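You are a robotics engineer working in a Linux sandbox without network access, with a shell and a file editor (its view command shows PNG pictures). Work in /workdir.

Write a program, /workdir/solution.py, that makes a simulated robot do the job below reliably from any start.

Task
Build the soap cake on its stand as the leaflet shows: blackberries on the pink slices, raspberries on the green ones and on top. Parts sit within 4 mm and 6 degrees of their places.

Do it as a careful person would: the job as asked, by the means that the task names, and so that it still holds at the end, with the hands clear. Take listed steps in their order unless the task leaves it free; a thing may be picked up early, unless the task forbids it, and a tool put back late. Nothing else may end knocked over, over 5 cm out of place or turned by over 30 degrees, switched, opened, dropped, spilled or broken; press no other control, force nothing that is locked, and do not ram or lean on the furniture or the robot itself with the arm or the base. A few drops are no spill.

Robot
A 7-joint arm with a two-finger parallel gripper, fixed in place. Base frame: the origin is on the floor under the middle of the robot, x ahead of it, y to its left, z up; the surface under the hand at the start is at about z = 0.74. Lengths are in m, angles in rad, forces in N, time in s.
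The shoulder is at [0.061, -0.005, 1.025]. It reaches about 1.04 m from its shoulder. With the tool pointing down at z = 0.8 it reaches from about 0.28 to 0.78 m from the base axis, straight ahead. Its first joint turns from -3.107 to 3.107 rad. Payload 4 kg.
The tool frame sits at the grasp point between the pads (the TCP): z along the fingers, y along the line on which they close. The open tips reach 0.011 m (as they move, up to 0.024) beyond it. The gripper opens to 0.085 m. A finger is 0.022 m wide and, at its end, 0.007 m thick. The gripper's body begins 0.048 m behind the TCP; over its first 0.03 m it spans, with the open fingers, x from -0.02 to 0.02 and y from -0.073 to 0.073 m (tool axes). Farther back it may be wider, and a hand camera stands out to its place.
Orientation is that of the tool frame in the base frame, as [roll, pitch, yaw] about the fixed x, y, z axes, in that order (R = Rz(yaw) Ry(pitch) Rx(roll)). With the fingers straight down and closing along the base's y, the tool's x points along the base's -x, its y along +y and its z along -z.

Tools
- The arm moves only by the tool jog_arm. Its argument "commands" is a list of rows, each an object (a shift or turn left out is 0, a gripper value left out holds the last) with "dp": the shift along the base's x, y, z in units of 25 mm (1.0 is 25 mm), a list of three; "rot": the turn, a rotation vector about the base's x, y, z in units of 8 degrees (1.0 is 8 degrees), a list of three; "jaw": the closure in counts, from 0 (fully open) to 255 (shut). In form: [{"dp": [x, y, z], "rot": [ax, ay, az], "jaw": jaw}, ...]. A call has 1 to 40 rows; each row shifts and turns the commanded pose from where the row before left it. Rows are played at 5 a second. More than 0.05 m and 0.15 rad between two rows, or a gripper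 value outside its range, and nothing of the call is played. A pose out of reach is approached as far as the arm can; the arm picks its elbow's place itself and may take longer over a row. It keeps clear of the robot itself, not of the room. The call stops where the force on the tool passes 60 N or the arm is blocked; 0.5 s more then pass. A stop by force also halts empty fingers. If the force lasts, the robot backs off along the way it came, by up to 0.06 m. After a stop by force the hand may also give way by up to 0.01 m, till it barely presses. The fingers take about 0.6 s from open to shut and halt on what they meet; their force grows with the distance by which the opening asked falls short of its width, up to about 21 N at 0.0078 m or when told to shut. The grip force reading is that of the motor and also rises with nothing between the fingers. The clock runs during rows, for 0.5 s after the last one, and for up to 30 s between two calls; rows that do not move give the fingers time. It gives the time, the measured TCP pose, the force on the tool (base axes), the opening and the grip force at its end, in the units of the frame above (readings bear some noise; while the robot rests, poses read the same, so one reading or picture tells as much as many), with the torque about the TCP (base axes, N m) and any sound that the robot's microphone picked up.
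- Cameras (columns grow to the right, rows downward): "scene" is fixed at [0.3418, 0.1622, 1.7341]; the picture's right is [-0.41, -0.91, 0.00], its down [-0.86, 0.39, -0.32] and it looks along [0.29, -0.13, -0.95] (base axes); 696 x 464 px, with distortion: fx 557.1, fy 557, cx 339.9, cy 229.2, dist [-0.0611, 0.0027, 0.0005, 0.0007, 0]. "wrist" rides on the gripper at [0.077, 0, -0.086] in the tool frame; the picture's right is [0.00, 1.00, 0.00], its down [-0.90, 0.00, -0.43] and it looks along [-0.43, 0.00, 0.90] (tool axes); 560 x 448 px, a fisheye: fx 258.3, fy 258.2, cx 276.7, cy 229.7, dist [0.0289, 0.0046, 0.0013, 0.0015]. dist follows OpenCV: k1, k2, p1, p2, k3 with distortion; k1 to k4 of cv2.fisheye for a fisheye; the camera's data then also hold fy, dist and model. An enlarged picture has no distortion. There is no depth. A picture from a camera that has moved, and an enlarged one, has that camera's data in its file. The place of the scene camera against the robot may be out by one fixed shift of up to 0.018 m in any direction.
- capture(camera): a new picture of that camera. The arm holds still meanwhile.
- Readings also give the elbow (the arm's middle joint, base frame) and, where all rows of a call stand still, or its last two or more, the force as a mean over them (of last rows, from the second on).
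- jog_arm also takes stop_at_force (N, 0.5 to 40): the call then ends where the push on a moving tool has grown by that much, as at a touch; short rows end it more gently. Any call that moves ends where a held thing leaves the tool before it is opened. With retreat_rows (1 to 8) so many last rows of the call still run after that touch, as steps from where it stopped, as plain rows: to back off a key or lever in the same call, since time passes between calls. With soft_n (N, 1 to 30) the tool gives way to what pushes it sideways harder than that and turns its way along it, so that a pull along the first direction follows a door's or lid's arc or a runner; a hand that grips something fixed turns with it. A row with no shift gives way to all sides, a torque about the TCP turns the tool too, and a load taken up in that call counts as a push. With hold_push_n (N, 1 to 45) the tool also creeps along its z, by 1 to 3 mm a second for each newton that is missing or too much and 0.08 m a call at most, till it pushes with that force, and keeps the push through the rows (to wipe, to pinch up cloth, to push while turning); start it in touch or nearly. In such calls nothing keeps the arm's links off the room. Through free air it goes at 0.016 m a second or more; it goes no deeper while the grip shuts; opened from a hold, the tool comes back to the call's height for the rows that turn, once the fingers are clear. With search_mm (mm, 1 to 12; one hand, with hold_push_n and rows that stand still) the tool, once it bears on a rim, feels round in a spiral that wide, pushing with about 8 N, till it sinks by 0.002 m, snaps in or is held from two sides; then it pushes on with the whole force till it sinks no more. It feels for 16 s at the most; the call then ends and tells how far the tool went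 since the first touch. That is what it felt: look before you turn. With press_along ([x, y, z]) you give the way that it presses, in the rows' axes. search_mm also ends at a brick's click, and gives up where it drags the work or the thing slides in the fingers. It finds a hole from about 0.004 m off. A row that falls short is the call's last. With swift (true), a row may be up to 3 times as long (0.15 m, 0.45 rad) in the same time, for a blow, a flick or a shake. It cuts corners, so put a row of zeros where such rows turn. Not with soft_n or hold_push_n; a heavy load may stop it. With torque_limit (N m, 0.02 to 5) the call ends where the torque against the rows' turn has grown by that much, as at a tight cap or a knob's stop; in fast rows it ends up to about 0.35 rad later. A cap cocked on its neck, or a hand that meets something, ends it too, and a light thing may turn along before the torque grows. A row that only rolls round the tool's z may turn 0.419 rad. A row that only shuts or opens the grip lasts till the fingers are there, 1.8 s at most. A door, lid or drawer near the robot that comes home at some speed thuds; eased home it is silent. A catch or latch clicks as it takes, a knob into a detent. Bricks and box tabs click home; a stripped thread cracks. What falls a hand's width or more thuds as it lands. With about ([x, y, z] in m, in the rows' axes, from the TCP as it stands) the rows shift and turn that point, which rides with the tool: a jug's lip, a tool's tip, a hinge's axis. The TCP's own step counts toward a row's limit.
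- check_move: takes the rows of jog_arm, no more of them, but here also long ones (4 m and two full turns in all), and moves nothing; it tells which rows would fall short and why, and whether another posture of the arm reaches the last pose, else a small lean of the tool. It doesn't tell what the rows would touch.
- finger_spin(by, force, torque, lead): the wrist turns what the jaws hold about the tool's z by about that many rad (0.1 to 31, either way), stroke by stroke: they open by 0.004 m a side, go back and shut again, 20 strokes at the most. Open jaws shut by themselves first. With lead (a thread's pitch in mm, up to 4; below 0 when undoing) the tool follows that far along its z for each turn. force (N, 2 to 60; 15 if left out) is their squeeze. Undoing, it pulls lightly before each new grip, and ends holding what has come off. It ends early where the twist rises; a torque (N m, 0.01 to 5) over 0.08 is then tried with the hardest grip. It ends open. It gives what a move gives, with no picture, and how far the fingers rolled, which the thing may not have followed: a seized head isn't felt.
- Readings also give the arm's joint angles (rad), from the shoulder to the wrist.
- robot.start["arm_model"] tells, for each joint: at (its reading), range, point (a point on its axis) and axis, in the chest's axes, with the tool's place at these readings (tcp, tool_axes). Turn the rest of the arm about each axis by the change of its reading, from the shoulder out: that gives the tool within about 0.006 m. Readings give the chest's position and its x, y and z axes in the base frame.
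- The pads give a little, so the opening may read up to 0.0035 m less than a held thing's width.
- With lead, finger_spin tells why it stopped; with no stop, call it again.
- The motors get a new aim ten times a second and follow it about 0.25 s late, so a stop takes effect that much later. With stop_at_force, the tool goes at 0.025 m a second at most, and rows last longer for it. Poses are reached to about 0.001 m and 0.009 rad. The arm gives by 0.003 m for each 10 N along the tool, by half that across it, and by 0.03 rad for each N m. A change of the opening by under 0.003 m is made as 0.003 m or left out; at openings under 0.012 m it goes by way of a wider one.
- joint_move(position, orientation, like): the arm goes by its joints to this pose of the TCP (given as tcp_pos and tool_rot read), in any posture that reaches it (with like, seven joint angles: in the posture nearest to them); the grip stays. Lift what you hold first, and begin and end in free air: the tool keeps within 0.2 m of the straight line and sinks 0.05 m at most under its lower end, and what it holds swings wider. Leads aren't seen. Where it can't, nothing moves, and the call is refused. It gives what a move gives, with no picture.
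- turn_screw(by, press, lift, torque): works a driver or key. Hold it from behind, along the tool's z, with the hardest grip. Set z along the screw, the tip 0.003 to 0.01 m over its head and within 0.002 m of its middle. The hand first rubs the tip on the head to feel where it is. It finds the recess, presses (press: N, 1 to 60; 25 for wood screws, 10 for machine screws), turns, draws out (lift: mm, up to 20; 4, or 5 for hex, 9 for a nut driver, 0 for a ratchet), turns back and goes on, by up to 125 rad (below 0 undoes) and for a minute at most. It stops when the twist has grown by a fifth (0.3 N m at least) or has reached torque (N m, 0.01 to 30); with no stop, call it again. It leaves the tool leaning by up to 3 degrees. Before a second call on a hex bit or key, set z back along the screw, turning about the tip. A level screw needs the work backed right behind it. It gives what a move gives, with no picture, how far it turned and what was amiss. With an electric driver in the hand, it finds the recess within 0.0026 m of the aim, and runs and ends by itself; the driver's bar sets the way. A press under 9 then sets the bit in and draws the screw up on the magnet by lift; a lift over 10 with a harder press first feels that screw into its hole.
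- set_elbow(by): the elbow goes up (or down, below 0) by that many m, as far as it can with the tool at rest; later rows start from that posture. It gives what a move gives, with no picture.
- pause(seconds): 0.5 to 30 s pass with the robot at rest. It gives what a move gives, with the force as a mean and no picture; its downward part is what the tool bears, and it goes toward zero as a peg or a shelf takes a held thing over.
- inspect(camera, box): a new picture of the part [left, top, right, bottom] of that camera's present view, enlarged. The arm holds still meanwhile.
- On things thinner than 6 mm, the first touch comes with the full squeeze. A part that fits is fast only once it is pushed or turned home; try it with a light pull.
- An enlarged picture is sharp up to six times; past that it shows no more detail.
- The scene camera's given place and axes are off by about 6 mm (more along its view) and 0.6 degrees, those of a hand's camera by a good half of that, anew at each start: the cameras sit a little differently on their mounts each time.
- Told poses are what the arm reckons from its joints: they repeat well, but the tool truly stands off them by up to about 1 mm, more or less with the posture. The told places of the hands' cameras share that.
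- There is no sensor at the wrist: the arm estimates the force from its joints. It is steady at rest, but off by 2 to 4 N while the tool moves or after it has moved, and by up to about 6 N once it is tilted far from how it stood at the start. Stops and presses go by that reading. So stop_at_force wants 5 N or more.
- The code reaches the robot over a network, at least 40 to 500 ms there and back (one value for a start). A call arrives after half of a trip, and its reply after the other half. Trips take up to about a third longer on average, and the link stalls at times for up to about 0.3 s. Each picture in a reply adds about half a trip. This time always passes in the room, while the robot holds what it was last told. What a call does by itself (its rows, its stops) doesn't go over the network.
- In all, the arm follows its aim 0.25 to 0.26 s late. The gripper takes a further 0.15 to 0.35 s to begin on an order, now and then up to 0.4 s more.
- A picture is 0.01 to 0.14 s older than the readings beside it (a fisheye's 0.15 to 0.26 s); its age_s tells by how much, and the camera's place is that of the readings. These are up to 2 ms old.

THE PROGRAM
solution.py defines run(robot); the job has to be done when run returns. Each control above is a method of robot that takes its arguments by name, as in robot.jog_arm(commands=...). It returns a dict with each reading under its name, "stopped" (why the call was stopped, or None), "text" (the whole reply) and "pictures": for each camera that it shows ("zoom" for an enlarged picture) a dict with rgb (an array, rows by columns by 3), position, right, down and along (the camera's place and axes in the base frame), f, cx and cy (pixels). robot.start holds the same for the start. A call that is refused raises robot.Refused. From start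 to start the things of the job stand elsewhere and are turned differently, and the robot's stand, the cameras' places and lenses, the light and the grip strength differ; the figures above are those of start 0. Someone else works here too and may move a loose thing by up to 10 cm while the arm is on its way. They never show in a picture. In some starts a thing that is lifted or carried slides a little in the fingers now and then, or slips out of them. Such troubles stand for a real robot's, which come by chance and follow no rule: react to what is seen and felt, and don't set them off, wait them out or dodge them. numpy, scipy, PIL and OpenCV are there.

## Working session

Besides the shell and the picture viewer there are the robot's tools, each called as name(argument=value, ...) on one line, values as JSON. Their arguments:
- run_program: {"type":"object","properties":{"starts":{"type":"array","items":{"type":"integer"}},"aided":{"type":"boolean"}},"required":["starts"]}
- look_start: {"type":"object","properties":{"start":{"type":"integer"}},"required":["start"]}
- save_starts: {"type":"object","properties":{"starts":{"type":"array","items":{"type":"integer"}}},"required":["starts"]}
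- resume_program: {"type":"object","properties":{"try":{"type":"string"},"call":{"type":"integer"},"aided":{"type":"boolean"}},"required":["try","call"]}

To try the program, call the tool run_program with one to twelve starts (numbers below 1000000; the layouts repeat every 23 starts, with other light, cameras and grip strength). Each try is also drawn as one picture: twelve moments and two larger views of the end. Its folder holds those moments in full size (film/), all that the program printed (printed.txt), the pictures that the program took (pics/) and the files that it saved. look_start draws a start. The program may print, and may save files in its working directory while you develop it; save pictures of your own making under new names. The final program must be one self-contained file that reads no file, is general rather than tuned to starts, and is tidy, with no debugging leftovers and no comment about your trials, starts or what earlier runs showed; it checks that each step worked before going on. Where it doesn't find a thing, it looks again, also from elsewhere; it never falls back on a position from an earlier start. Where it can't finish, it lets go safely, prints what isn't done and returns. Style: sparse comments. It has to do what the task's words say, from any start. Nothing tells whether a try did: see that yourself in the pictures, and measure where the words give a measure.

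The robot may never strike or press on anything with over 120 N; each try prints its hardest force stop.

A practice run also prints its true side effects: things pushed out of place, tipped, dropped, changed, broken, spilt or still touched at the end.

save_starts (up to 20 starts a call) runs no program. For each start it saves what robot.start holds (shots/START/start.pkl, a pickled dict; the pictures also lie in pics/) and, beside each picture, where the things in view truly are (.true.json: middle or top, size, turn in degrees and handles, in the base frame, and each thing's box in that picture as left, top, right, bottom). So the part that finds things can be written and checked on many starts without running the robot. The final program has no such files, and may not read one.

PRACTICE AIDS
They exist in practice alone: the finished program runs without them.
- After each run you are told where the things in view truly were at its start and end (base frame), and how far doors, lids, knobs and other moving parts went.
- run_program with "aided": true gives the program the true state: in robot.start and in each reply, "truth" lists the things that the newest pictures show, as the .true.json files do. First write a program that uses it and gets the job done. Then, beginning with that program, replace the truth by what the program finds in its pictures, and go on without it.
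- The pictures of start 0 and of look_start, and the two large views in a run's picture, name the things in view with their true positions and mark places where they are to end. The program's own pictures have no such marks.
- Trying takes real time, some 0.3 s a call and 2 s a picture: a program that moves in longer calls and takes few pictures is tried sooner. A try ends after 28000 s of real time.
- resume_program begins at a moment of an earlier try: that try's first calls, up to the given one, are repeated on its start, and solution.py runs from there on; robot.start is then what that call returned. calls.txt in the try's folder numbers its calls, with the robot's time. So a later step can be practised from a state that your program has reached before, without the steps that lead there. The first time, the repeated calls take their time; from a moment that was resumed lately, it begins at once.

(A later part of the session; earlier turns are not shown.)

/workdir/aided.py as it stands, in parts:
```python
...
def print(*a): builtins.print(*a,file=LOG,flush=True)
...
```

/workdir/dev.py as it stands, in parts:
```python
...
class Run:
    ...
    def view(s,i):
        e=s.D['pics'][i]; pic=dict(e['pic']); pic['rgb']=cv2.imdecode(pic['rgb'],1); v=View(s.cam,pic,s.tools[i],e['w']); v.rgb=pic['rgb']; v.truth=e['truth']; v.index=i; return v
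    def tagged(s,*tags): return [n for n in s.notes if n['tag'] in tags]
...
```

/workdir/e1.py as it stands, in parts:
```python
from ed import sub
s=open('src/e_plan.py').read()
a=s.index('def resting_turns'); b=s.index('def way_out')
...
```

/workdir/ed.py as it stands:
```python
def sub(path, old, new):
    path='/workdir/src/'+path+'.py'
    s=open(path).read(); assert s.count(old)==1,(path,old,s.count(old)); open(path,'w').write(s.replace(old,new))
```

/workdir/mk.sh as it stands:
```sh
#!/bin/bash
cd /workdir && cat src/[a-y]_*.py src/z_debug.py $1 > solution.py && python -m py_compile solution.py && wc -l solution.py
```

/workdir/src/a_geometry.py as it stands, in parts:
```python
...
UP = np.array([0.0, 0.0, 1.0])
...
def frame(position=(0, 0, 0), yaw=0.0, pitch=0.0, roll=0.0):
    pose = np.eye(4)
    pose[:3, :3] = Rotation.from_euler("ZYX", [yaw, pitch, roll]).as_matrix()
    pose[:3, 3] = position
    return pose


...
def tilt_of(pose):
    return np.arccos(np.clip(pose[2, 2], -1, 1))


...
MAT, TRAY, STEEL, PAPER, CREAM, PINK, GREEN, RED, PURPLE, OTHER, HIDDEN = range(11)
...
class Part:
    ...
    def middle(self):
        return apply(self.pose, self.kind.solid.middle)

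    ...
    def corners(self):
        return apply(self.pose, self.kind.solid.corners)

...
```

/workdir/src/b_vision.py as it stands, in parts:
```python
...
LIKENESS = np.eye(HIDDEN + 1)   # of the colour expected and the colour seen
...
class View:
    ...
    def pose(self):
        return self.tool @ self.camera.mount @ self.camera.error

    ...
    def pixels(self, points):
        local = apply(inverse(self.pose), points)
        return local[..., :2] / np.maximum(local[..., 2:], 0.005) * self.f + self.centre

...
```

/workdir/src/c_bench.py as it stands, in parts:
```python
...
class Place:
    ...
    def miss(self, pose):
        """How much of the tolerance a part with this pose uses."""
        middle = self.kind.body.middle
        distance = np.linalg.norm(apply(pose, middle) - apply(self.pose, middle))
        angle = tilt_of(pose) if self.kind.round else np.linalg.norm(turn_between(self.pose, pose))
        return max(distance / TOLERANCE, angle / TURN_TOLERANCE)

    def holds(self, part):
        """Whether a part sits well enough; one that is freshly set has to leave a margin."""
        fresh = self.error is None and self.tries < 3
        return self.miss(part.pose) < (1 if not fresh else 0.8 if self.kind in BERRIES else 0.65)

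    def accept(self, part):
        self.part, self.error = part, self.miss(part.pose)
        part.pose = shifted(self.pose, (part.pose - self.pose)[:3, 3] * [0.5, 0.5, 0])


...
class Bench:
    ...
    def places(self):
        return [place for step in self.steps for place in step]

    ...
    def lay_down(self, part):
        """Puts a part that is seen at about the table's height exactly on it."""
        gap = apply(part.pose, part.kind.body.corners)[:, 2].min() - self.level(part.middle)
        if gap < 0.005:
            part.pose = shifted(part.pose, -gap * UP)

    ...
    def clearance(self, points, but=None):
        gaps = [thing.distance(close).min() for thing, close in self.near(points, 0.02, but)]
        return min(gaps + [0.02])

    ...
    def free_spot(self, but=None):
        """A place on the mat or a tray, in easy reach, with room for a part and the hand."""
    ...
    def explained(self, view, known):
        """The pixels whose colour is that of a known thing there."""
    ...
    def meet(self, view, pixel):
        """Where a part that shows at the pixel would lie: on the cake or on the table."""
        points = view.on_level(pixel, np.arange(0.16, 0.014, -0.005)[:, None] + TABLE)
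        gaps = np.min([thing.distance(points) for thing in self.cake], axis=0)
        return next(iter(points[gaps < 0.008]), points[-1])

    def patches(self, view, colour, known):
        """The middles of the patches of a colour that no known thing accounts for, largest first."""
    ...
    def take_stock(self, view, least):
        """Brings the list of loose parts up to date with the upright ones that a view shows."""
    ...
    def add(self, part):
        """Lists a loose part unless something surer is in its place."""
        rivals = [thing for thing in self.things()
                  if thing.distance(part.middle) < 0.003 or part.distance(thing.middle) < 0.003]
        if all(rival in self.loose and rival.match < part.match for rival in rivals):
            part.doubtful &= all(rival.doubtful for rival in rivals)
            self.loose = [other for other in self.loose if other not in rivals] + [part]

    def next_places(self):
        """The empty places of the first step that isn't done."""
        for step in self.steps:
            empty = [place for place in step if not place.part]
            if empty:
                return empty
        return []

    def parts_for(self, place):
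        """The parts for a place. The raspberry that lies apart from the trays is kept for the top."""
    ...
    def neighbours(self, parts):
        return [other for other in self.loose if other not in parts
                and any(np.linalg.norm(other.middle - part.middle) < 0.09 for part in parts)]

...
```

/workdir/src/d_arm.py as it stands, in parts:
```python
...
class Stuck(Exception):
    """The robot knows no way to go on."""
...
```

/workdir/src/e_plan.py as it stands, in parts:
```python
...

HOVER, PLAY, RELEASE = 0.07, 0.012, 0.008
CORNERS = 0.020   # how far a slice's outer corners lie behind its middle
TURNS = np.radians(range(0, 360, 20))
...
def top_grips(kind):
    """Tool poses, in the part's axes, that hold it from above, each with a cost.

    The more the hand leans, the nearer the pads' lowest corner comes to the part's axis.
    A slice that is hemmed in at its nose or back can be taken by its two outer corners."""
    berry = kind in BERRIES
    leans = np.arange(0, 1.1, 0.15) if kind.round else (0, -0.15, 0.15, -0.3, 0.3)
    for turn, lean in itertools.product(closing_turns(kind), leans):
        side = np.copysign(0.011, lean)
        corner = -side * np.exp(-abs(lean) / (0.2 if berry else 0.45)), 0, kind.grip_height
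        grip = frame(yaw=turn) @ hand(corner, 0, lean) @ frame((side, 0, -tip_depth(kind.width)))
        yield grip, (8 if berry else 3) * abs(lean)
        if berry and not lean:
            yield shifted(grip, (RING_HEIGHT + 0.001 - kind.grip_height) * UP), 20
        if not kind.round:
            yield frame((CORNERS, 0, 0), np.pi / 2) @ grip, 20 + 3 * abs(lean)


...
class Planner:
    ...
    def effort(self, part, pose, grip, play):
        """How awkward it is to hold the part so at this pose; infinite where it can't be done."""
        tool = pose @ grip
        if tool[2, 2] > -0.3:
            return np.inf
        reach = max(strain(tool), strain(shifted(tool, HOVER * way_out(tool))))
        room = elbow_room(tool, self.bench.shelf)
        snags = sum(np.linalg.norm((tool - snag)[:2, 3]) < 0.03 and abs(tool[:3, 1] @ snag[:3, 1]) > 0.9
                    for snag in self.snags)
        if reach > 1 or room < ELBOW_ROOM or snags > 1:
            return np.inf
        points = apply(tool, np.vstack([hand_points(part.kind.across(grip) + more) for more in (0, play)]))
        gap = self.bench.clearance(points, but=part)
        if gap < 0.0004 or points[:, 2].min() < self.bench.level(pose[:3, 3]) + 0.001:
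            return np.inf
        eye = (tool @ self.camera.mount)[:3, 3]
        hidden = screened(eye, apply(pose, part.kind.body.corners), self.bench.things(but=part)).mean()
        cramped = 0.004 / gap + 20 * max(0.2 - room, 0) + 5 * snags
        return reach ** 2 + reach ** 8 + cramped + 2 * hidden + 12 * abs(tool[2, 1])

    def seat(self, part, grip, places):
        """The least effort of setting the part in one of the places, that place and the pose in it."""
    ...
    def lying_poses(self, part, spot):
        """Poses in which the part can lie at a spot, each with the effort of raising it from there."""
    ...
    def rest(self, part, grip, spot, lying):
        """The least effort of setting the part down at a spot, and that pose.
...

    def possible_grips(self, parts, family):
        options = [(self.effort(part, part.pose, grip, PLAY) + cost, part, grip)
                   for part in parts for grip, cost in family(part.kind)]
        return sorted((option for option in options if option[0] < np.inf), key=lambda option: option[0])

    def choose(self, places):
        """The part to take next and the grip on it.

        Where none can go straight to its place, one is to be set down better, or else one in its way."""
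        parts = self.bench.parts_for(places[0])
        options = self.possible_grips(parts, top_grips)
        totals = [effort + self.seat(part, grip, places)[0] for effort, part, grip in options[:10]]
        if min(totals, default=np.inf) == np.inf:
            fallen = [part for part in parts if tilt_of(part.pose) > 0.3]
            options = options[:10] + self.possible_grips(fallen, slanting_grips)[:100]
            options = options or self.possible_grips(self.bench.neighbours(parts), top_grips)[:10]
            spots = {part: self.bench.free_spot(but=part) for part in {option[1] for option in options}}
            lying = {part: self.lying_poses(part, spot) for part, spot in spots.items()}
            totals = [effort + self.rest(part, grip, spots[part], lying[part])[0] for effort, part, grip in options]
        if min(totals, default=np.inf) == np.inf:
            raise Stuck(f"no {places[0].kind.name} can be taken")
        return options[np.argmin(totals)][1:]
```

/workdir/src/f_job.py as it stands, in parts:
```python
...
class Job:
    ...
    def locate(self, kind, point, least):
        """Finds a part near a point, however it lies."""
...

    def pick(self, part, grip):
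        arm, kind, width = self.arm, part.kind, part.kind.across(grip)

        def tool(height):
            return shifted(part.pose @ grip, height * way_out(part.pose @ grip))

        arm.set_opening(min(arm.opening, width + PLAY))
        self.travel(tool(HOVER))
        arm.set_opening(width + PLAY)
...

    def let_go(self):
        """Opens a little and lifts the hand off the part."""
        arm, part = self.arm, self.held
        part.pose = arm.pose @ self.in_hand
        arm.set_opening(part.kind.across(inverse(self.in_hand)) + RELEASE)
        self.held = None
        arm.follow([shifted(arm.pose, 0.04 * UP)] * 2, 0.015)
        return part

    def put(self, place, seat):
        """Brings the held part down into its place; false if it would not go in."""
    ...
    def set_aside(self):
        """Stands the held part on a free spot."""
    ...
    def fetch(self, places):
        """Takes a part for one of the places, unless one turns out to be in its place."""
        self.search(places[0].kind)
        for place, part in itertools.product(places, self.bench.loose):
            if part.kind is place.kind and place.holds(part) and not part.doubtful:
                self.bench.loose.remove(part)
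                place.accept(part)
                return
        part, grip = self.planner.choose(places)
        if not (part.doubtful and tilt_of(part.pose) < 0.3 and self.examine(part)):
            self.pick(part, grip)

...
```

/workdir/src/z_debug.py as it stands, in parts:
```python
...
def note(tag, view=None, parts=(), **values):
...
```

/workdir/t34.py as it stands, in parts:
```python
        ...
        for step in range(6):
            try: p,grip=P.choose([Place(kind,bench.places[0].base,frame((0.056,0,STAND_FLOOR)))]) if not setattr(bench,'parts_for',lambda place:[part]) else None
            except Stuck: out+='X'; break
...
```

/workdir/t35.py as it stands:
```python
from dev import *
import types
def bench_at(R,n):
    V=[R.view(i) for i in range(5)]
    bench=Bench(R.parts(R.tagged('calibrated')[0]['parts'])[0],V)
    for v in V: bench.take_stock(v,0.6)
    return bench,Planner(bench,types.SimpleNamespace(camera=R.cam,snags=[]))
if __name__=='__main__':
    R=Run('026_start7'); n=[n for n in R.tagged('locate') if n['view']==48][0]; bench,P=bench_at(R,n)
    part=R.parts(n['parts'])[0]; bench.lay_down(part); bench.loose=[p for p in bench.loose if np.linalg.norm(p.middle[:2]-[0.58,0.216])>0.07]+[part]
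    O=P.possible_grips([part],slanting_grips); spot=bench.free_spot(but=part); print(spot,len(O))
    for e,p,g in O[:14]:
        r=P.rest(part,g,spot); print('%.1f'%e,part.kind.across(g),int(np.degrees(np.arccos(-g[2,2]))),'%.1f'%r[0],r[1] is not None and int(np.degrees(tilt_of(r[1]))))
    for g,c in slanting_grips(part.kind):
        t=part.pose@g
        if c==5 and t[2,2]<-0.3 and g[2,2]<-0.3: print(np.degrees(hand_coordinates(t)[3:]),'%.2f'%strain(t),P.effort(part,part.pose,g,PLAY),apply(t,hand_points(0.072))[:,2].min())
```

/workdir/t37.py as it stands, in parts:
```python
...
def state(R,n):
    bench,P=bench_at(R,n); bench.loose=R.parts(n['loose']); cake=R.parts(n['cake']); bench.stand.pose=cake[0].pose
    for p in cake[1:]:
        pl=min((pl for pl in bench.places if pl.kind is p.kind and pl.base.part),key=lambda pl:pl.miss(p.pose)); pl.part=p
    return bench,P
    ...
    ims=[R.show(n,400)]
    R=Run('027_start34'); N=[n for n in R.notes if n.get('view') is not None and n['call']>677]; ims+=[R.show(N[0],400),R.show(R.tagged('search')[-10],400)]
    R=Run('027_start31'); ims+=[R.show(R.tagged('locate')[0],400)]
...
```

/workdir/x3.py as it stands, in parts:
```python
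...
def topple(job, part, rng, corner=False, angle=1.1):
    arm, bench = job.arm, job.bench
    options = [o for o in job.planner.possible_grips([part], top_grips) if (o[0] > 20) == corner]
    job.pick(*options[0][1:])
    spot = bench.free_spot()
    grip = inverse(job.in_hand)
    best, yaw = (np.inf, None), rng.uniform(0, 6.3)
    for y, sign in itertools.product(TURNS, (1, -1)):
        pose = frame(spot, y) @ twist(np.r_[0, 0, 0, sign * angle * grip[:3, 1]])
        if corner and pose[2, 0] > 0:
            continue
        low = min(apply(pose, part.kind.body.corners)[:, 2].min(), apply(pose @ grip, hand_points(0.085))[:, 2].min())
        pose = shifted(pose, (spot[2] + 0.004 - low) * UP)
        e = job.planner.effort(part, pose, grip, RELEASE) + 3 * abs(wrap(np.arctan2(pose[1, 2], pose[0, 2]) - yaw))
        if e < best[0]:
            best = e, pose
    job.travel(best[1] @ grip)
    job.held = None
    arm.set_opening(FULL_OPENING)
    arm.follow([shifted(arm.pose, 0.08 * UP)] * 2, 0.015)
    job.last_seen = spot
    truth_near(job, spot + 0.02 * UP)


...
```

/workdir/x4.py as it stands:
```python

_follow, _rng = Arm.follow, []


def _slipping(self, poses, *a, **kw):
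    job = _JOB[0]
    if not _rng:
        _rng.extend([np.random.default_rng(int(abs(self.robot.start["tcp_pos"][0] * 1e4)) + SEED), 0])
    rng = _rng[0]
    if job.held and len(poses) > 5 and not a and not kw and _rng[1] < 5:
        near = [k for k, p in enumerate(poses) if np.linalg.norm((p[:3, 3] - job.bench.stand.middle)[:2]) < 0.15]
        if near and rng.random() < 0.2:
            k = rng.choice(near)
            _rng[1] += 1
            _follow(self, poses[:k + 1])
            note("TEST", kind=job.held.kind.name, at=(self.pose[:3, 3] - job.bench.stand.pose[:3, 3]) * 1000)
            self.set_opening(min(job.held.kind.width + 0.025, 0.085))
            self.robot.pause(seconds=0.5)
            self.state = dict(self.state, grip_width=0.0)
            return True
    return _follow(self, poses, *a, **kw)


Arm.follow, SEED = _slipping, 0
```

```bash
cd /workdir && python - <<'E'
from ed import sub
sub('e_plan','HOVER, PLAY, RELEASE = 0.07, 0.012, 0.008\n','HOVER = 0.07\nPLAY, RELEASE, TIGHT = 0.012, 0.008, 0.005   # how much wider than a part the fingers open\n')
sub('e_plan','''    A slice that is hemmed in at its nose or back can be taken by its two outer corners."""''','''    A slice that is hemmed in can be taken by its upper edges or by its two outer corners."""''')
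sub('e_plan','''            yield frame((CORNERS, 0, 0), np.pi / 2) @ grip, 20 + 3 * abs(lean)
''','''            high, across = frame(0.014 * UP), frame((CORNERS, 0, 0), np.pi / 2)
            for change, cost in ((high, 15), (across, 20), (high @ across, 35)):
                yield change @ grip, cost + 3 * abs(lean)
''')
sub('e_plan','''        gap = self.bench.clearance(points, but=part)
''','''        gap = self.bench.clearance(points, but=part) + 0.003 * (play == TIGHT)
''')
sub('e_plan','''    def possible_grips(self, parts, family):
        options = [(self.effort(part, part.pose, grip, PLAY) + cost, part, grip)''','''    def possible_grips(self, parts, family, play=PLAY):
        options = [(self.effort(part, part.pose, grip, play) + cost, part, grip)''')
s=open('src/e_plan.py').read()
i=s.index('    def choose(self, places):')
s=s[:i]+'''    def best_grip(self, places, play):
        """The part to take next and the grip on it, or None.

        Where none can go straight to its place, one is to be set down better, or else one in its way."""
        parts = self.bench.parts_for(places[0])
        options = self.possible_grips(parts, top_grips, play)
        totals = [effort + self.seat(part, grip, places)[0] for effort, part, grip in options[:10]]
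        if min(totals, default=np.inf) == np.inf:
            fallen = [part for part in parts if tilt_of(part.pose) > 0.15]
            options = options[:10] + self.possible_grips(fallen, slanting_grips, play)[:100]
            options = options or self.possible_grips(self.bench.neighbours(parts), top_grips, play)[:10]
            spots = {part: self.bench.free_spot(but=part) for part in {option[1] for option in options}}
            lying = {part: self.lying_poses(part, spot) for part, spot in spots.items()}
            totals = [effort + self.rest(part, grip, spots[part], lying[part])[0]
                      for effort, part, grip in options]
        return options[np.argmin(totals)][1:] if min(totals, default=np.inf) < np.inf else None

    def choose(self, places):
        """A part, a grip and the play for it; tight fingers that may brush things come last."""
        for play in (PLAY, TIGHT):
            best = self.best_grip(places, play)
            if best:
                return (*best, play)
        raise Stuck(f"no {places[0].kind.name} can be taken")


'''
open('src/e_plan.py','w').write(s)
s=open('src/f_job.py').read()
i=s.index('    def pick(self'); j=s.index('    def let_go')
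body=s[i:j].replace('def pick(self, part, grip):','def pick(self, part, grip, play):').replace('PLAY','play')
s=s[:i]+body+s[j:]
s=s.replace('part, grip = self.planner.choose(places)','part, grip, play = self.planner.choose(places)').replace('self.pick(part, grip)','self.pick(part, grip, play)')
open('src/f_job.py','w').write(s)
E
sed -i 's/job.pick(\*options\[0\]\[1:\])/job.pick(*options[0][1:], PLAY)/' x2.py x3.py
sed -i 's/try: p,grip=P.choose/try: p,grip,play=P.choose/; s/out+=.n. if p is not part/out+=("t" if play<PLAY else ""); &/' t34.py
cat > t38.py <<'E'
from t37 import *
R=Run('027_start31')
for n in R.tagged('locate','aside'):
    bench,P=state(R,n); 
    if n['tag']=='locate':
        part=R.parts(n['parts'])[0]; bench.lay_down(part); bench.add(part)
    pl=bench.next_places(); print(n['tag'],pl[0].kind.name,[(p.middle*1000).round().tolist() for p in bench.parts_for(pl[0])])
    for play in (PLAY,TIGHT):
        for fam in (top_grips,slanting_grips):
            O=P.possible_grips(bench.parts_for(pl[0]),fam,play); print(play,fam.__name__,len(O),[(round(e),(p.middle[:2]*1000).round().tolist()) for e,p,g in O[:2]])
R=Run('027_start25'); n=R.tagged('stuck')[0]; bench,P=state(R,n); pl=bench.next_places()
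for play in (PLAY,TIGHT): O=P.possible_grips(bench.parts_for(pl[0]),top_grips,play); print(play,len(O),[round(o[0]) for o in O[:3]])
E
python t38.py; timeout 400 python t34.py 021_start2 8 back "slice top"
```

```text
locate pink slice [[650.0, 170.0, 771.0], [463.0, -321.0, 771.0], [608.0, 123.0, 777.0]]
0.012 top_grips 42 [(0, [463.0, -321.0]), (1, [463.0, -321.0])]
0.012 slanting_grips 53 [(0, [463.0, -321.0]), (0, [463.0, -321.0])]
0.005 top_grips 60 [(0, [463.0, -321.0]), (1, [463.0, -321.0])]
0.005 slanting_grips 96 [(0, [463.0, -321.0]), (0, [463.0, -321.0])]
aside pink slice [[650.0, 170.0, 771.0], [608.0, 123.0, 777.0]]
0.012 top_grips 6 [(21, [650.0, 170.0]), (21, [650.0, 170.0])]
0.012 slanting_grips 7 [(6, [650.0, 170.0]), (7, [650.0, 170.0])]
0.005 top_grips 24 [(3, [650.0, 170.0]), (4, [650.0, 170.0])]
0.005 slanting_grips 47 [(3, [650.0, 170.0]), (4, [650.0, 170.0])]
0.012 4 [19, 20, 20]
0.005 18 [3, 3, 3]
back {'U': 2, 'lU': 5, 'X[56 23]': 1} 17s
slice top {'lU': 5, 'nnX[70 11]': 1, 'X[ 65 -21]': 1, 'X[47  3]': 1} 23s
```

```bash
cd /workdir && python - <<'E'
from ed import sub
sub('e_plan','''                poses.append((pose, min([self.effort(part, pose, grip, PLAY) for grip in grips] + [20])))
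        return poses
''','''                poses.append((pose, min([self.effort(part, pose, grip, PLAY) for grip in grips] + [20])))
        if not kind.round:
            poses += [(frame(spot, yaw, pitch), 40) for pitch in (np.pi / 2, np.pi) for yaw in TURNS]
        return poses
''')
E
timeout 500 python t34.py 021_start2 10 back "slice top"
```

```text
back {'U': 3, 'lU': 7} 29s
slice top {'lU': 4, 'nntllU': 1, 'llU': 3, 'X[47  3]': 1, 'tlU': 1} 53s
```

```bash
cd /workdir && python - <<'E'
from ed import sub
sub('c_bench','''    def explained(self, view, known):
        """The pixels whose colour is that of a known thing there."""''','''    def explained(self, view, known, strict=False):
        """The pixels whose colour is that of a known thing there, or unless strict much like it."""''')
sub('c_bench','''alike = LIKENESS[np.unique(thing.kind.spots[:, 6]).astype(int)].sum(0) > 0.5''','''alike = LIKENESS[thing.kind.spots[:, 6].astype(int)].max(0, initial=0) > (0.9 if strict else 0.5)''')
sub('c_bench','''    def patches(self, view, colour, known):''','''    def patches(self, view, colour, known, strict=False):''')
sub('c_bench','''~self.explained(view, known)).astype''','''~self.explained(view, known, strict)).astype''')
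E
cat > t39.py <<'E'
from t37 import *
R=Run('027_start34'); N=[n for n in R.tagged('search') if n['call']>677]; ims=[]
for n in N[:13]:
    bench,P=state(R,n); v=R.view(n['view'])
    px=bench.patches(v,RED,bench.loose,True)
    print(n['view'],[((bench.meet(v,p)-bench.stand.pose[:3,3])*1000).round().astype(int).tolist() for p in px])
    if len(ims)<6:
        c=v.pixels(bench.stand.pose[:3,3]+0.1*UP).astype(int); 
        if 100<c[0]<v.rgb.shape[1]-100 and 100<c[1]<v.rgb.shape[0]-100:
            f=lambda im: cv2.resize(im[c[1]-100:c[1]+100,c[0]-100:c[0]+100],(300,300)); ims.append(np.vstack([f(v.rgb),f(PAL[v.colours])]))
cv2.imwrite('v.png',np.hstack(ims)[...,::-1])
E
python t39.py
```

```text
193 [[0, 0, 155], [1, 9, 155], [1, -8, 155], [-8, -3, 155], [9, 1, 155]]
194 [[3, 2, 155], [11, 3, 155], [-6, 1, 155], [7, -6, 155], [5, 11, 155], [-2, -7, 155], [-4, 10, 155]]
195 [[-2, 3, 155], [2, -5, 155], [7, 4, 155], [-10, 3, 155], [-6, 11, 155], [-6, -5, 155], [3, 12, 155]]
196 []
197 []
198 []
199 [[2, -2, 155], [2, 7, 155], [-1, -10, 155], [-7, -1, 155], [10, 1, 155], [8, -8, 155]]
200 []
201 []
202 []
203 []
204 [[-2, 0, 155], [-11, -1, 155], [6, -1, 155], [-4, -9, 155], [2, 7, 155], [-8, 8, 155]]
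205 []
```

View /workdir/v.png

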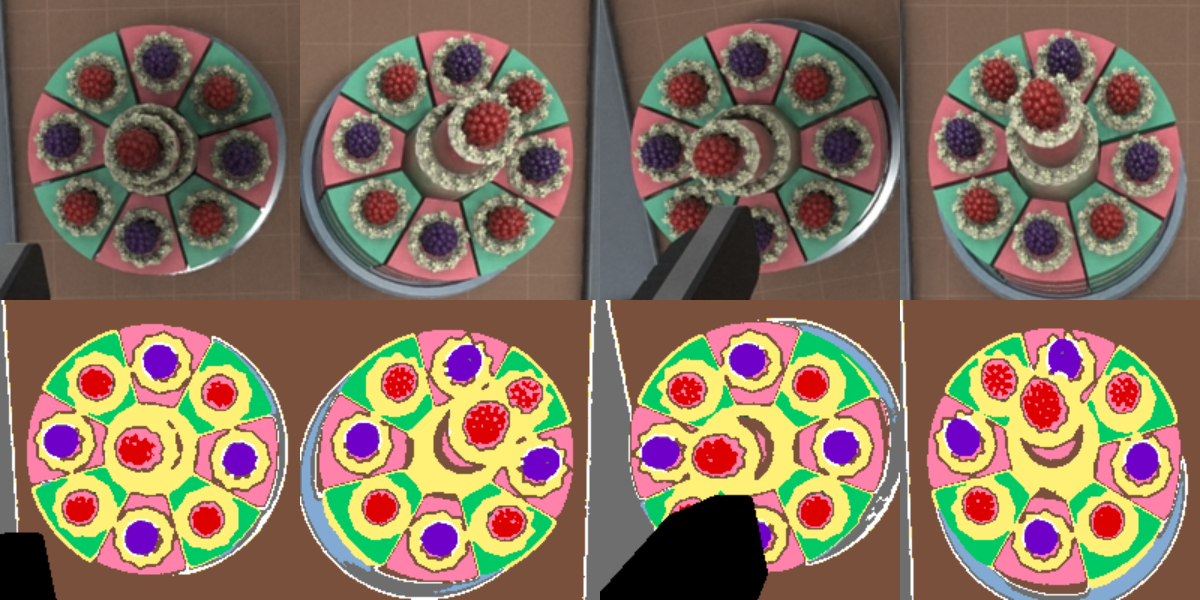

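```bash
cd /workdir && python - <<'E'
from ed import sub
sub('f_job','''        for least in (0.8, 0.6):
            tried = []''','''        for keen in (False, True):
            tried = []''')
sub('f_job','bench.take_stock(view, least)\n                note("search"','bench.take_stock(view, 0.6 if keen else 0.8)\n                note("search"')
sub('f_job','bench.patches(view, kind.colour, bench.loose):','bench.patches(view, kind.colour, bench.loose, strict=keen):')
sub('f_job','self.locate(kind, point, least - 0.2)','self.locate(kind, point, keen)')
sub('f_job','def locate(self, kind, point, least):','def locate(self, kind, point, keen):')
sub('f_job','bench.explained(view, bench.loose)] = HIDDEN','bench.explained(view, bench.loose, strict=keen)] = HIDDEN')
sub('f_job','if part.match > least and part.corners','if part.match > (0.4 if keen else 0.6) and part.corners')
sub('f_job','''            if part.kind is place.kind and place.holds(part) and not part.doubtful:
                self.bench.loose.remove(part)
                place.accept(part)
                return
''','''            if part.kind is not place.kind or part.doubtful:
                continue
            if part.measured and place.holds(part):
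                place.accept(part)
            elif not part.measured and place.miss(part.pose) < 2.5:
                place.part, place.error, self.unchecked = part, None, True
                part.pose = place.pose
            if place.part:
                self.bench.loose.remove(part)
                return
''')
sub('f_job','''        part = Part(kind, place.part.pose)
''','''        part = Part(kind, place.part.pose)
        part.measured = True
''')
sub('a_geometry','''        self.match = 1.0
''','''        self.match, self.measured = 1.0, False
''')
sub('f_job','''        self.stops = 0

''','''        self.stops = self.detours = 0

''')
sub('f_job','''        if not (place and self.put(place, seat)):
            self.unchecked |= place is not None
            self.set_aside()
            return
''','''        if not (place and self.put(place, seat)):
            self.unchecked |= place is not None
            self.detours += 1
            if self.detours > 20:
                raise Stuck(f"a {self.held.kind.name} will not go to its place")
            self.set_aside()
            return
''')
E
sed -i 's/_rng\[1\] < 5/_rng[1] < 3/' x4.py; ./mk.sh x4.py; cat score.py | head -40
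```

```text
1971 solution.py
from dev import *
# end state: truth (where listed) and own measures
for run in sys.argv[1:]:
    R=Run(run); M=[n for n in R.tagged('measure') if n['values']['n']>=2]
    if not M: print(run,'no check'); continue
    v=M[-1]['view']; M=[n for n in M if n['view']==v]
    T=list({tuple(t['centre']):t for k in range(3) for t in R.D['pics'][min(v+k,len(R.D['pics'])-1)]['truth'] or []}.values())
    st=[t for t in T if t['name']=='cake stand']; out=''
    if st:
        c=np.array(st[0]['centre'])[:2]; y0=np.radians(st[0]['yaw'])+np.pi/2; worst={}
        for t in T:
            d=np.array(t['centre'])[:2]-c; a=np.arctan2(d[1],d[0]); k=np.round(wrap(a-y0)/(np.pi/4)); b=y0+k*np.pi/4; u=np.array([np.cos(b),np.sin(b)])
            if 'slice' in t['name']:
                e=np.linalg.norm(np.r_[d-0.056*u,t['centre'][2]-0.813]); ang=max(abs(wrap(t['yaw']-np.degrees(b),360)),t['tilt']); key='slice'
            elif 'berry' in t['name'] and np.linalg.norm(d)>0.02: e=np.linalg.norm(np.r_[d-0.0572*u,t['centre'][2]-0.8435]); ang=t['tilt']; key='berry'
            else: continue
            w=worst.setdefault(key,[0,0,0]); w[0]+=1; w[1]=max(w[1],round(e*1000,1)); w[2]=max(w[2],round(ang))
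        out=' '.join(f"{k} n={w[0]} {w[1]}mm {w[2]}deg" for k,w in worst.items())
    own=[(n['parts'][0][0],n['values']['used']) for n in M]
    top=[u for (k,u),n in zip(own,M) if k in('core','tier') or n['parts'][0][1][2,3]>0.87]
    print(run,out,'| own n',len(M),'max',round(max(u for k,u in own),2),'top',np.round(top,2).tolist(),'|',open(f'runs/{run}/printed.txt').read().strip().split('\n')[-1][:80])
```

```bash
cd /workdir && python - <<'E'
from ed import sub
sub('f_job','''            if part.measured and place.holds(part):
                place.accept(part)
            elif not part.measured and place.miss(part.pose) < 2.5:
                place.part, place.error, self.unchecked = part, None, True
                part.pose = place.pose
''','''            if place.holds(part):
                place.accept(part)
            elif place.miss(part.pose) < 2.5 and not place.rechecked:
                place.part, part.pose = part, place.pose
                place.rechecked = self.unchecked = True
''')
sub('f_job','''        part.measured = True
''','')
sub('a_geometry','''        self.match, self.measured = 1.0, False
''','''        self.match = 1.0
''')
sub('c_bench','''        self.part, self.error, self.tries = None, None, 0
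''','''        self.part = self.error = None
        self.tries, self.rechecked = 0, False
''')
E
./mk.sh x4.py
```

```text
1971 solution.py
```

run_program(starts=[25,27,31,34,26,29], aided=true)

```text
start 25: the program ran to its end; ended at 650 s after 355 calls; force stops 0; side effects: none; picture: runs/028_start25/film.png
truly, at the start (base frame, m): cake stand middle [0.598, 0.021, 0.766], turned -90.0 degrees; pink cake slice middle [0.504, 0.323, 0.771], turned 90.0 degrees; soap blackberry middle [0.694, 0.35, 0.754], turned -90.0 degrees; green cake slice middle [0.601, 0.323, 0.771], turned 90.0 degrees; big soap raspberry middle [0.694, 0.25, 0.754], turned -90.0 degrees; pink cake slice middle [0.475, -0.286, 0.771], turned -89.0 degrees; soap blackberry middle [0.694, 0.3, 0.754], turned -90.0 degrees; green cake slice middle [0.57, -0.187, 0.771], turned 91.0 degrees; big soap raspberry middle [0.694, 0.2, 0.754], turned -90.0 degrees; pink cake slice middle [0.572, -0.284, 0.771], turned -89.0 degrees; soap blackberry middle [0.662, -0.158, 0.754], turned -89.0 degrees; green cake slice middle [0.473, -0.189, 0.771], turned 91.0 degrees; big soap raspberry middle [0.665, -0.258, 0.754], turned -89.0 degrees; pink cake slice middle [0.601, 0.226, 0.771], turned -90.0 degrees; soap blackberry middle [0.663, -0.208, 0.754], turned -89.0 degrees; green cake slice middle [0.504, 0.225, 0.771], turned -90.0 degrees
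truly, at the end (base frame, m): cake stand middle [0.598, 0.021, 0.766], turned -90.0 degrees; pink cake slice middle [0.597, 0.077, 0.813], turned 90.0 degrees; soap blackberry middle [0.694, 0.35, 0.754], turned -90.0 degrees; green cake slice middle [0.638, 0.061, 0.813], turned 45.0 degrees; big soap raspberry middle [0.694, 0.25, 0.754], turned -90.0 degrees; pink cake slice middle [0.541, 0.02, 0.813], turned 180.0 degrees; soap blackberry middle [0.694, 0.3, 0.754], turned -90.0 degrees; green cake slice middle [0.558, 0.06, 0.813], turned 135.0 degrees; big soap raspberry middle [0.694, 0.2, 0.754], turned -90.0 degrees; pink cake slice middle [0.598, -0.036, 0.813], turned -90.0 degrees; soap blackberry middle [0.662, -0.158, 0.754], turned -89.0 degrees; green cake slice middle [0.559, -0.019, 0.813], turned -135.0 degrees; big soap raspberry middle [0.665, -0.258, 0.754], turned -89.0 degrees; pink cake slice middle [0.654, 0.02, 0.813], turned 1.0 degrees; soap blackberry middle [0.663, -0.208, 0.754], turned -89.0 degrees; green cake slice middle [0.637, -0.019, 0.813], turned -45.0 degrees
Looking again: the green slice slipped out of the fingers.
Looking again: the core slipped out of the fingers.
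Giving up: a core is not to be found.
Not done: a core is missing, a tier is missing, a blackberry is missing, a blackberry is missing, a blackberry is missing, a blackberry is missing, a raspberry is missing, a raspberry is missing, a raspberry is missing, a raspberry is missing, a raspberry is missing.

start 27: the program ran to its end; ended at 1053 s after 611 calls; force stops 0; side effects: none; picture: runs/028_start27/film.png
truly, at the start (base frame, m): cake stand middle [0.558, 0.027, 0.766], turned -93.0 degrees; pink cake slice middle [0.51, 0.302, 0.771], turned 96.0 degrees; soap blackberry middle [0.696, 0.346, 0.754], turned -84.0 degrees; green cake slice middle [0.606, 0.311, 0.771], turned 96.0 degrees; big soap raspberry middle [0.706, 0.247, 0.754], turned -84.0 degrees; pink cake slice middle [0.471, -0.26, 0.771], turned -100.0 degrees; soap blackberry middle [0.701, 0.296, 0.754], turned -84.0 degrees; green cake slice middle [0.583, -0.181, 0.771], turned 80.0 degrees; big soap raspberry middle [0.711, 0.197, 0.754], turned -84.0 degrees; pink cake slice middle [0.566, -0.277, 0.771], turned -100.0 degrees; soap blackberry middle [0.679, -0.172, 0.754], turned -100.0 degrees; green cake slice middle [0.488, -0.164, 0.771], turned 80.0 degrees; big soap raspberry middle [0.662, -0.27, 0.754], turned -100.0 degrees; pink cake slice middle [0.616, 0.214, 0.771], turned -84.0 degrees; soap blackberry middle [0.671, -0.221, 0.754], turned -100.0 degrees; green cake slice middle [0.519, 0.205, 0.771], turned -84.0 degrees
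truly, at the end (base frame, m): cake stand middle [0.558, 0.027, 0.766], turned -93.0 degrees; pink cake slice middle [0.561, 0.083, 0.813], turned 88.0 degrees; soap blackberry middle [0.501, 0.029, 0.844], turned -155.0 degrees; green cake slice middle [0.521, 0.069, 0.813], turned 133.0 degrees; big soap raspberry middle [0.514, -0.011, 0.844], turned -116.0 degrees; pink cake slice middle [0.502, 0.03, 0.813], turned 177.0 degrees; soap blackberry middle [0.554, -0.031, 0.844], turned -105.0 degrees; green cake slice middle [0.601, 0.064, 0.813], turned 43.0 degrees; big soap raspberry middle [0.519, 0.07, 0.844], turned 166.0 degrees; pink cake slice middle [0.614, 0.023, 0.813], turned -2.0 degrees; soap blackberry middle [0.615, 0.023, 0.844], turned 15.0 degrees; green cake slice middle [0.516, -0.011, 0.813], turned -138.0 degrees; big soap raspberry middle [0.601, 0.065, 0.844], turned -156.0 degrees; pink cake slice middle [0.555, -0.03, 0.813], turned -92.0 degrees; soap blackberry middle [0.56, 0.083, 0.844], turned 127.0 degrees; green cake slice middle [0.595, -0.015, 0.813], turned -48.0 degrees
Looking again: the green slice slipped out of the fingers.
Looking again: the green slice slipped out of the fingers.
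Looking again: the green slice slipped out of the fingers.
The cake is built.

start 31: the program ran to its end; ended at 1749 s after 912 calls; force stops 0; side effects: none; picture: runs/028_start31/film.png
truly, at the start (base frame, m): cake stand middle [0.628, -0.012, 0.766], turned -96.0 degrees; pink cake slice middle [0.553, 0.269, 0.771], turned 89.0 degrees; soap blackberry middle [0.744, 0.292, 0.754], turned -91.0 degrees; green cake slice middle [0.65, 0.267, 0.771], turned 89.0 degrees; big soap raspberry middle [0.742, 0.192, 0.754], turned -91.0 degrees; pink cake slice middle [0.461, -0.322, 0.771], turned -100.0 degrees; soap blackberry middle [0.743, 0.242, 0.754], turned -91.0 degrees; green cake slice middle [0.573, -0.243, 0.771], turned 80.0 degrees; big soap raspberry middle [0.741, 0.142, 0.754], turned -91.0 degrees; pink cake slice middle [0.556, -0.339, 0.771], turned -100.0 degrees; soap blackberry middle [0.669, -0.233, 0.754], turned -100.0 degrees; green cake slice middle [0.477, -0.226, 0.771], turned 80.0 degrees; big soap raspberry middle [0.652, -0.331, 0.754], turned -100.0 degrees; pink cake slice middle [0.649, 0.17, 0.771], turned -91.0 degrees; soap blackberry middle [0.66, -0.282, 0.754], turned -100.0 degrees; green cake slice middle [0.552, 0.171, 0.771], turned -91.0 degrees
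truly, at the end (base frame, m): cake stand middle [0.628, -0.012, 0.766], turned -96.0 degrees; pink cake slice middle [0.634, 0.045, 0.813], turned 82.0 degrees; soap blackberry middle [0.744, 0.292, 0.754], turned -91.0 degrees; green cake slice middle [0.583, -0.048, 0.813], turned -141.0 degrees; big soap raspberry middle [0.742, 0.192, 0.754], turned -91.0 degrees; pink cake slice middle [0.683, -0.018, 0.813], turned -6.0 degrees; soap blackberry middle [0.743, 0.242, 0.754], turned -91.0 degrees; green cake slice middle [0.671, 0.023, 0.813], turned 39.0 degrees; big soap raspberry middle [0.741, 0.142, 0.754], turned -91.0 degrees; pink cake slice middle [0.622, -0.068, 0.813], turned -95.0 degrees; soap blackberry middle [0.669, -0.233, 0.754], turned -100.0 degrees; green cake slice middle [0.592, 0.032, 0.813], turned 129.0 degrees; big soap raspberry middle [0.652, -0.331, 0.754], turned -100.0 degrees; pink cake slice middle [0.571, -0.006, 0.813], turned 175.0 degrees; soap blackberry middle [0.661, -0.282, 0.754], turned -100.0 degrees; green cake slice middle [0.481, -0.264, 0.77], turned 130.0 degrees
Looking again: the pink slice slipped out of the fingers.
Looking again: the green slice slipped out of the fingers.
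Giving up: a green slice will not go to its place.
Not done: a green slice is not checked, a green slice is not checked, a green slice is missing, a core is missing, a tier is missing, a blackberry is missing, a blackberry is missing, a blackberry is missing, a blackberry is missing, a raspberry is missing, a raspberry is missing, a raspberry is missing, a raspberry is missing, a raspberry is missing.

start 34: the program ran to its end; ended at 2743 s after 1401 calls; force stops 0; side effects: none; picture: runs/028_start34/film.png
truly, at the start (base frame, m): cake stand middle [0.585, 0.033, 0.766], turned -97.0 degrees; pink cake slice middle [0.518, 0.317, 0.771], turned 92.0 degrees; soap blackberry middle [0.707, 0.35, 0.754], turned -88.0 degrees; green cake slice middle [0.615, 0.32, 0.771], turned 92.0 degrees; big soap raspberry middle [0.71, 0.25, 0.754], turned -88.0 degrees; pink cake slice middle [0.523, -0.271, 0.771], turned -91.0 degrees; soap blackberry middle [0.708, 0.3, 0.754], turned -88.0 degrees; green cake slice middle [0.622, -0.176, 0.771], turned 89.0 degrees; big soap raspberry middle [0.712, 0.2, 0.754], turned -88.0 degrees; pink cake slice middle [0.62, -0.273, 0.771], turned -91.0 degrees; soap blackberry middle [0.716, -0.152, 0.754], turned -91.0 degrees; green cake slice middle [0.525, -0.173, 0.771], turned 89.0 degrees; big soap raspberry middle [0.714, -0.252, 0.754], turned -91.0 degrees; pink cake slice middle [0.618, 0.223, 0.771], turned -88.0 degrees; soap blackberry middle [0.715, -0.202, 0.754], turned -91.0 degrees; green cake slice middle [0.521, 0.219, 0.771], turned -88.0 degrees
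truly, at the end (base frame, m): cake stand middle [0.585, 0.033, 0.766], turned -97.0 degrees; pink cake slice middle [0.593, 0.088, 0.813], turned 83.0 degrees; soap blackberry middle [0.529, 0.041, 0.844], turned -159.0 degrees; green cake slice middle [0.541, -0.002, 0.813], turned -143.0 degrees; big soap raspberry middle [0.539, -0.002, 0.844], turned -160.0 degrees; pink cake slice middle [0.529, 0.04, 0.813], turned 173.0 degrees; soap blackberry middle [0.579, -0.025, 0.844], turned 145.0 degrees; green cake slice middle [0.551, 0.079, 0.813], turned 128.0 degrees; big soap raspberry middle [0.622, -0.012, 0.844], turned -30.0 degrees; pink cake slice middle [0.641, 0.025, 0.813], turned -8.0 degrees; soap blackberry middle [0.592, 0.089, 0.844], turned -115.0 degrees; green cake slice middle [0.631, 0.068, 0.813], turned 37.0 degrees; big soap raspberry middle [0.632, 0.068, 0.844], turned -53.0 degrees; pink cake slice middle [0.578, -0.023, 0.813], turned -97.0 degrees; soap blackberry middle [0.642, 0.026, 0.844], turned 170.0 degrees; green cake slice middle [0.62, -0.012, 0.813], turned -52.0 degrees
Looking again: the pink slice slipped out of the fingers.
Looking again: the green slice slipped out of the fingers.
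Looking again: the green slice slipped out of the fingers.
Looking again: the core slipped out of the fingers.
Looking again: the raspberry is not where it was.
Looking again: the raspberry slipped out of the fingers.
Looking again: the raspberry slipped out of the fingers.
Looking again: the raspberry slipped out of the fingers.
Looking again: the raspberry slipped out of the fingers.
Looking again: the raspberry slipped out of the fingers.
Looking again: the raspberry slipped out of the fingers.
Looking again: the raspberry slipped out of the fingers.
Looking again: the raspberry slipped out of the fingers.
Looking again: the raspberry slipped out of the fingers.
Looking again: the raspberry slipped out of the fingers.
Looking again: the raspberry slipped out of the fingers.
Looking again: the raspberry slipped out of the fingers.
Looking again: the raspberry slipped out of the fingers.
Looking again: the raspberry slipped out of the fingers.
Looking again: the raspberry slipped out of the fingers.
Looking again: the raspberry slipped out of the fingers.
Looking again: the raspberry slipped out of the fingers.
CRASH

start 26: the program ran to its end; ended at 800 s after 403 calls; force stops 0; side effects: none; picture: runs/028_start26/film.png
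truly, at the start (base frame, m): cake stand middle [0.594, 0.13, 0.766], turned -90.0 degrees; pink cake slice middle [0.489, 0.42, 0.771], turned 85.0 degrees; soap blackberry middle [0.68, 0.429, 0.754], turned -95.0 degrees; green cake slice middle [0.585, 0.411, 0.771], turned 85.0 degrees; big soap raspberry middle [0.671, 0.329, 0.754], turned -95.0 degrees; pink cake slice middle [0.518, -0.143, 0.771], turned -92.0 degrees; soap blackberry middle [0.676, 0.379, 0.754], turned -95.0 degrees; green cake slice middle [0.618, -0.05, 0.771], turned 88.0 degrees; big soap raspberry middle [0.667, 0.279, 0.754], turned -95.0 degrees; pink cake slice middle [0.615, -0.147, 0.771], turned -92.0 degrees; soap blackberry middle [0.712, -0.027, 0.754], turned -92.0 degrees; green cake slice middle [0.522, -0.046, 0.771], turned 88.0 degrees; big soap raspberry middle [0.708, -0.127, 0.754], turned -92.0 degrees; pink cake slice middle [0.577, 0.314, 0.771], turned -95.0 degrees; soap blackberry middle [0.71, -0.077, 0.754], turned -92.0 degrees; green cake slice middle [0.48, 0.323, 0.771], turned -95.0 degrees
truly, at the end (base frame, m): cake stand middle [0.594, 0.13, 0.766], turned -90.0 degrees; pink cake slice middle [0.594, 0.186, 0.813], turned 90.0 degrees; soap blackberry middle [0.68, 0.429, 0.754], turned -95.0 degrees; green cake slice middle [0.635, 0.09, 0.813], turned -45.0 degrees; big soap raspberry middle [0.671, 0.329, 0.754], turned -95.0 degrees; pink cake slice middle [0.538, 0.13, 0.813], turned 180.0 degrees; soap blackberry middle [0.676, 0.379, 0.754], turned -95.0 degrees; green cake slice middle [0.635, 0.17, 0.813], turned 44.0 degrees; big soap raspberry middle [0.667, 0.279, 0.754], turned -95.0 degrees; pink cake slice middle [0.65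, 0.13, 0.813], turned 0.0 degrees; soap blackberry middle [0.712, -0.027, 0.754], turned -92.0 degrees; green cake slice middle [0.555, 0.17, 0.813], turned 135.0 degrees; big soap raspberry middle [0.708, -0.127, 0.754], turned -92.0 degrees; pink cake slice middle [0.594, 0.074, 0.813], turned -90.0 degrees; soap blackberry middle [0.71, -0.077, 0.754], turned -92.0 degrees; green cake slice middle [0.554, 0.091, 0.813], turned -135.0 degrees
Looking again: the pink slice slipped out of the fingers.
Looking again: the green slice slipped out of the fingers.
Looking again: the core slipped out of the fingers.
Giving up: no core can be taken.
Not done: a core is missing, a tier is missing, a blackberry is missing, a blackberry is missing, a blackberry is missing, a blackberry is missing, a raspberry is missing, a raspberry is missing, a raspberry is missing, a raspberry is missing, a raspberry is missing.

start 29: the program ran to its end; ended at 1522 s after 792 calls; force stops 0; side effects: none; picture: runs/028_start29/film.png
truly, at the start (base frame, m): cake stand middle [0.605, 0.03, 0.766], turned -90.0 degrees; pink cake slice middle [0.534, 0.314, 0.771], turned 90.0 degrees; soap blackberry middle [0.724, 0.34, 0.754], turned -90.0 degrees; green cake slice middle [0.631, 0.314, 0.771], turned 90.0 degrees; big soap raspberry middle [0.724, 0.24, 0.754], turned -90.0 degrees; pink cake slice middle [0.506, -0.257, 0.771], turned -93.0 degrees; soap blackberry middle [0.724, 0.29, 0.754], turned -90.0 degrees; green cake slice middle [0.608, -0.164, 0.771], turned 87.0 degrees; big soap raspberry middle [0.724, 0.19, 0.754], turned -90.0 degrees; pink cake slice middle [0.603, -0.262, 0.771], turned -93.0 degrees; soap blackberry middle [0.702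, -0.143, 0.754], turned -93.0 degrees; green cake slice middle [0.511, -0.159, 0.771], turned 87.0 degrees; big soap raspberry middle [0.697, -0.243, 0.754], turned -93.0 degrees; pink cake slice middle [0.631, 0.216, 0.771], turned -90.0 degrees; soap blackberry middle [0.7, -0.193, 0.754], turned -93.0 degrees; green cake slice middle [0.534, 0.216, 0.771], turned -90.0 degrees
truly, at the end (base frame, m): cake stand middle [0.605, 0.03, 0.766], turned -90.0 degrees; pink cake slice middle [0.605, 0.086, 0.813], turned 90.0 degrees; soap blackberry middle [0.724, 0.34, 0.754], turned -90.0 degrees; green cake slice middle [0.645, 0.07, 0.813], turned 45.0 degrees; big soap raspberry middle [0.724, 0.24, 0.754], turned -90.0 degrees; pink cake slice middle [0.548, 0.031, 0.813], turned 180.0 degrees; soap blackberry middle [0.724, 0.29, 0.754], turned -90.0 degrees; green cake slice middle [0.565, -0.01, 0.813], turned -135.0 degrees; big soap raspberry middle [0.724, 0.19, 0.754], turned -90.0 degrees; pink cake slice middle [0.605, -0.025, 0.813], turned -90.0 degrees; soap blackberry middle [0.702, -0.143, 0.754], turned -93.0 degrees; green cake slice middle [0.565, 0.071, 0.813], turned 135.0 degrees; big soap raspberry middle [0.697, -0.243, 0.754], turned -93.0 degrees; pink cake slice middle [0.663, 0.031, 0.813], turned 0.0 degrees; soap blackberry middle [0.7, -0.193, 0.754], turned -93.0 degrees; green cake slice middle [0.645, -0.01, 0.813], turned -45.0 degrees
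Looking again: the pink slice slipped out of the fingers.
Looking again: the green slice slipped out of the fingers.
Looking again: the green slice slipped out of the fingers.
Looking again: the free spot is taken.
Looking again: the core is not where it was.
Looking again: the core slipped out of the fingers.
Looking again: the arm could not follow.
Looking again: the arm could not follow.
Looking again: the arm could not follow.
Looking again: the arm could not follow.
Looking again: the arm could not follow.
Giving up: no core can be taken.
Not done: a core is missing, a tier is missing, a blackberry is missing, a blackberry is missing, a blackberry is missing, a blackberry is missing, a raspberry is missing, a raspberry is missing, a raspberry is missing, a raspberry is missing, a raspberry is missing.
```

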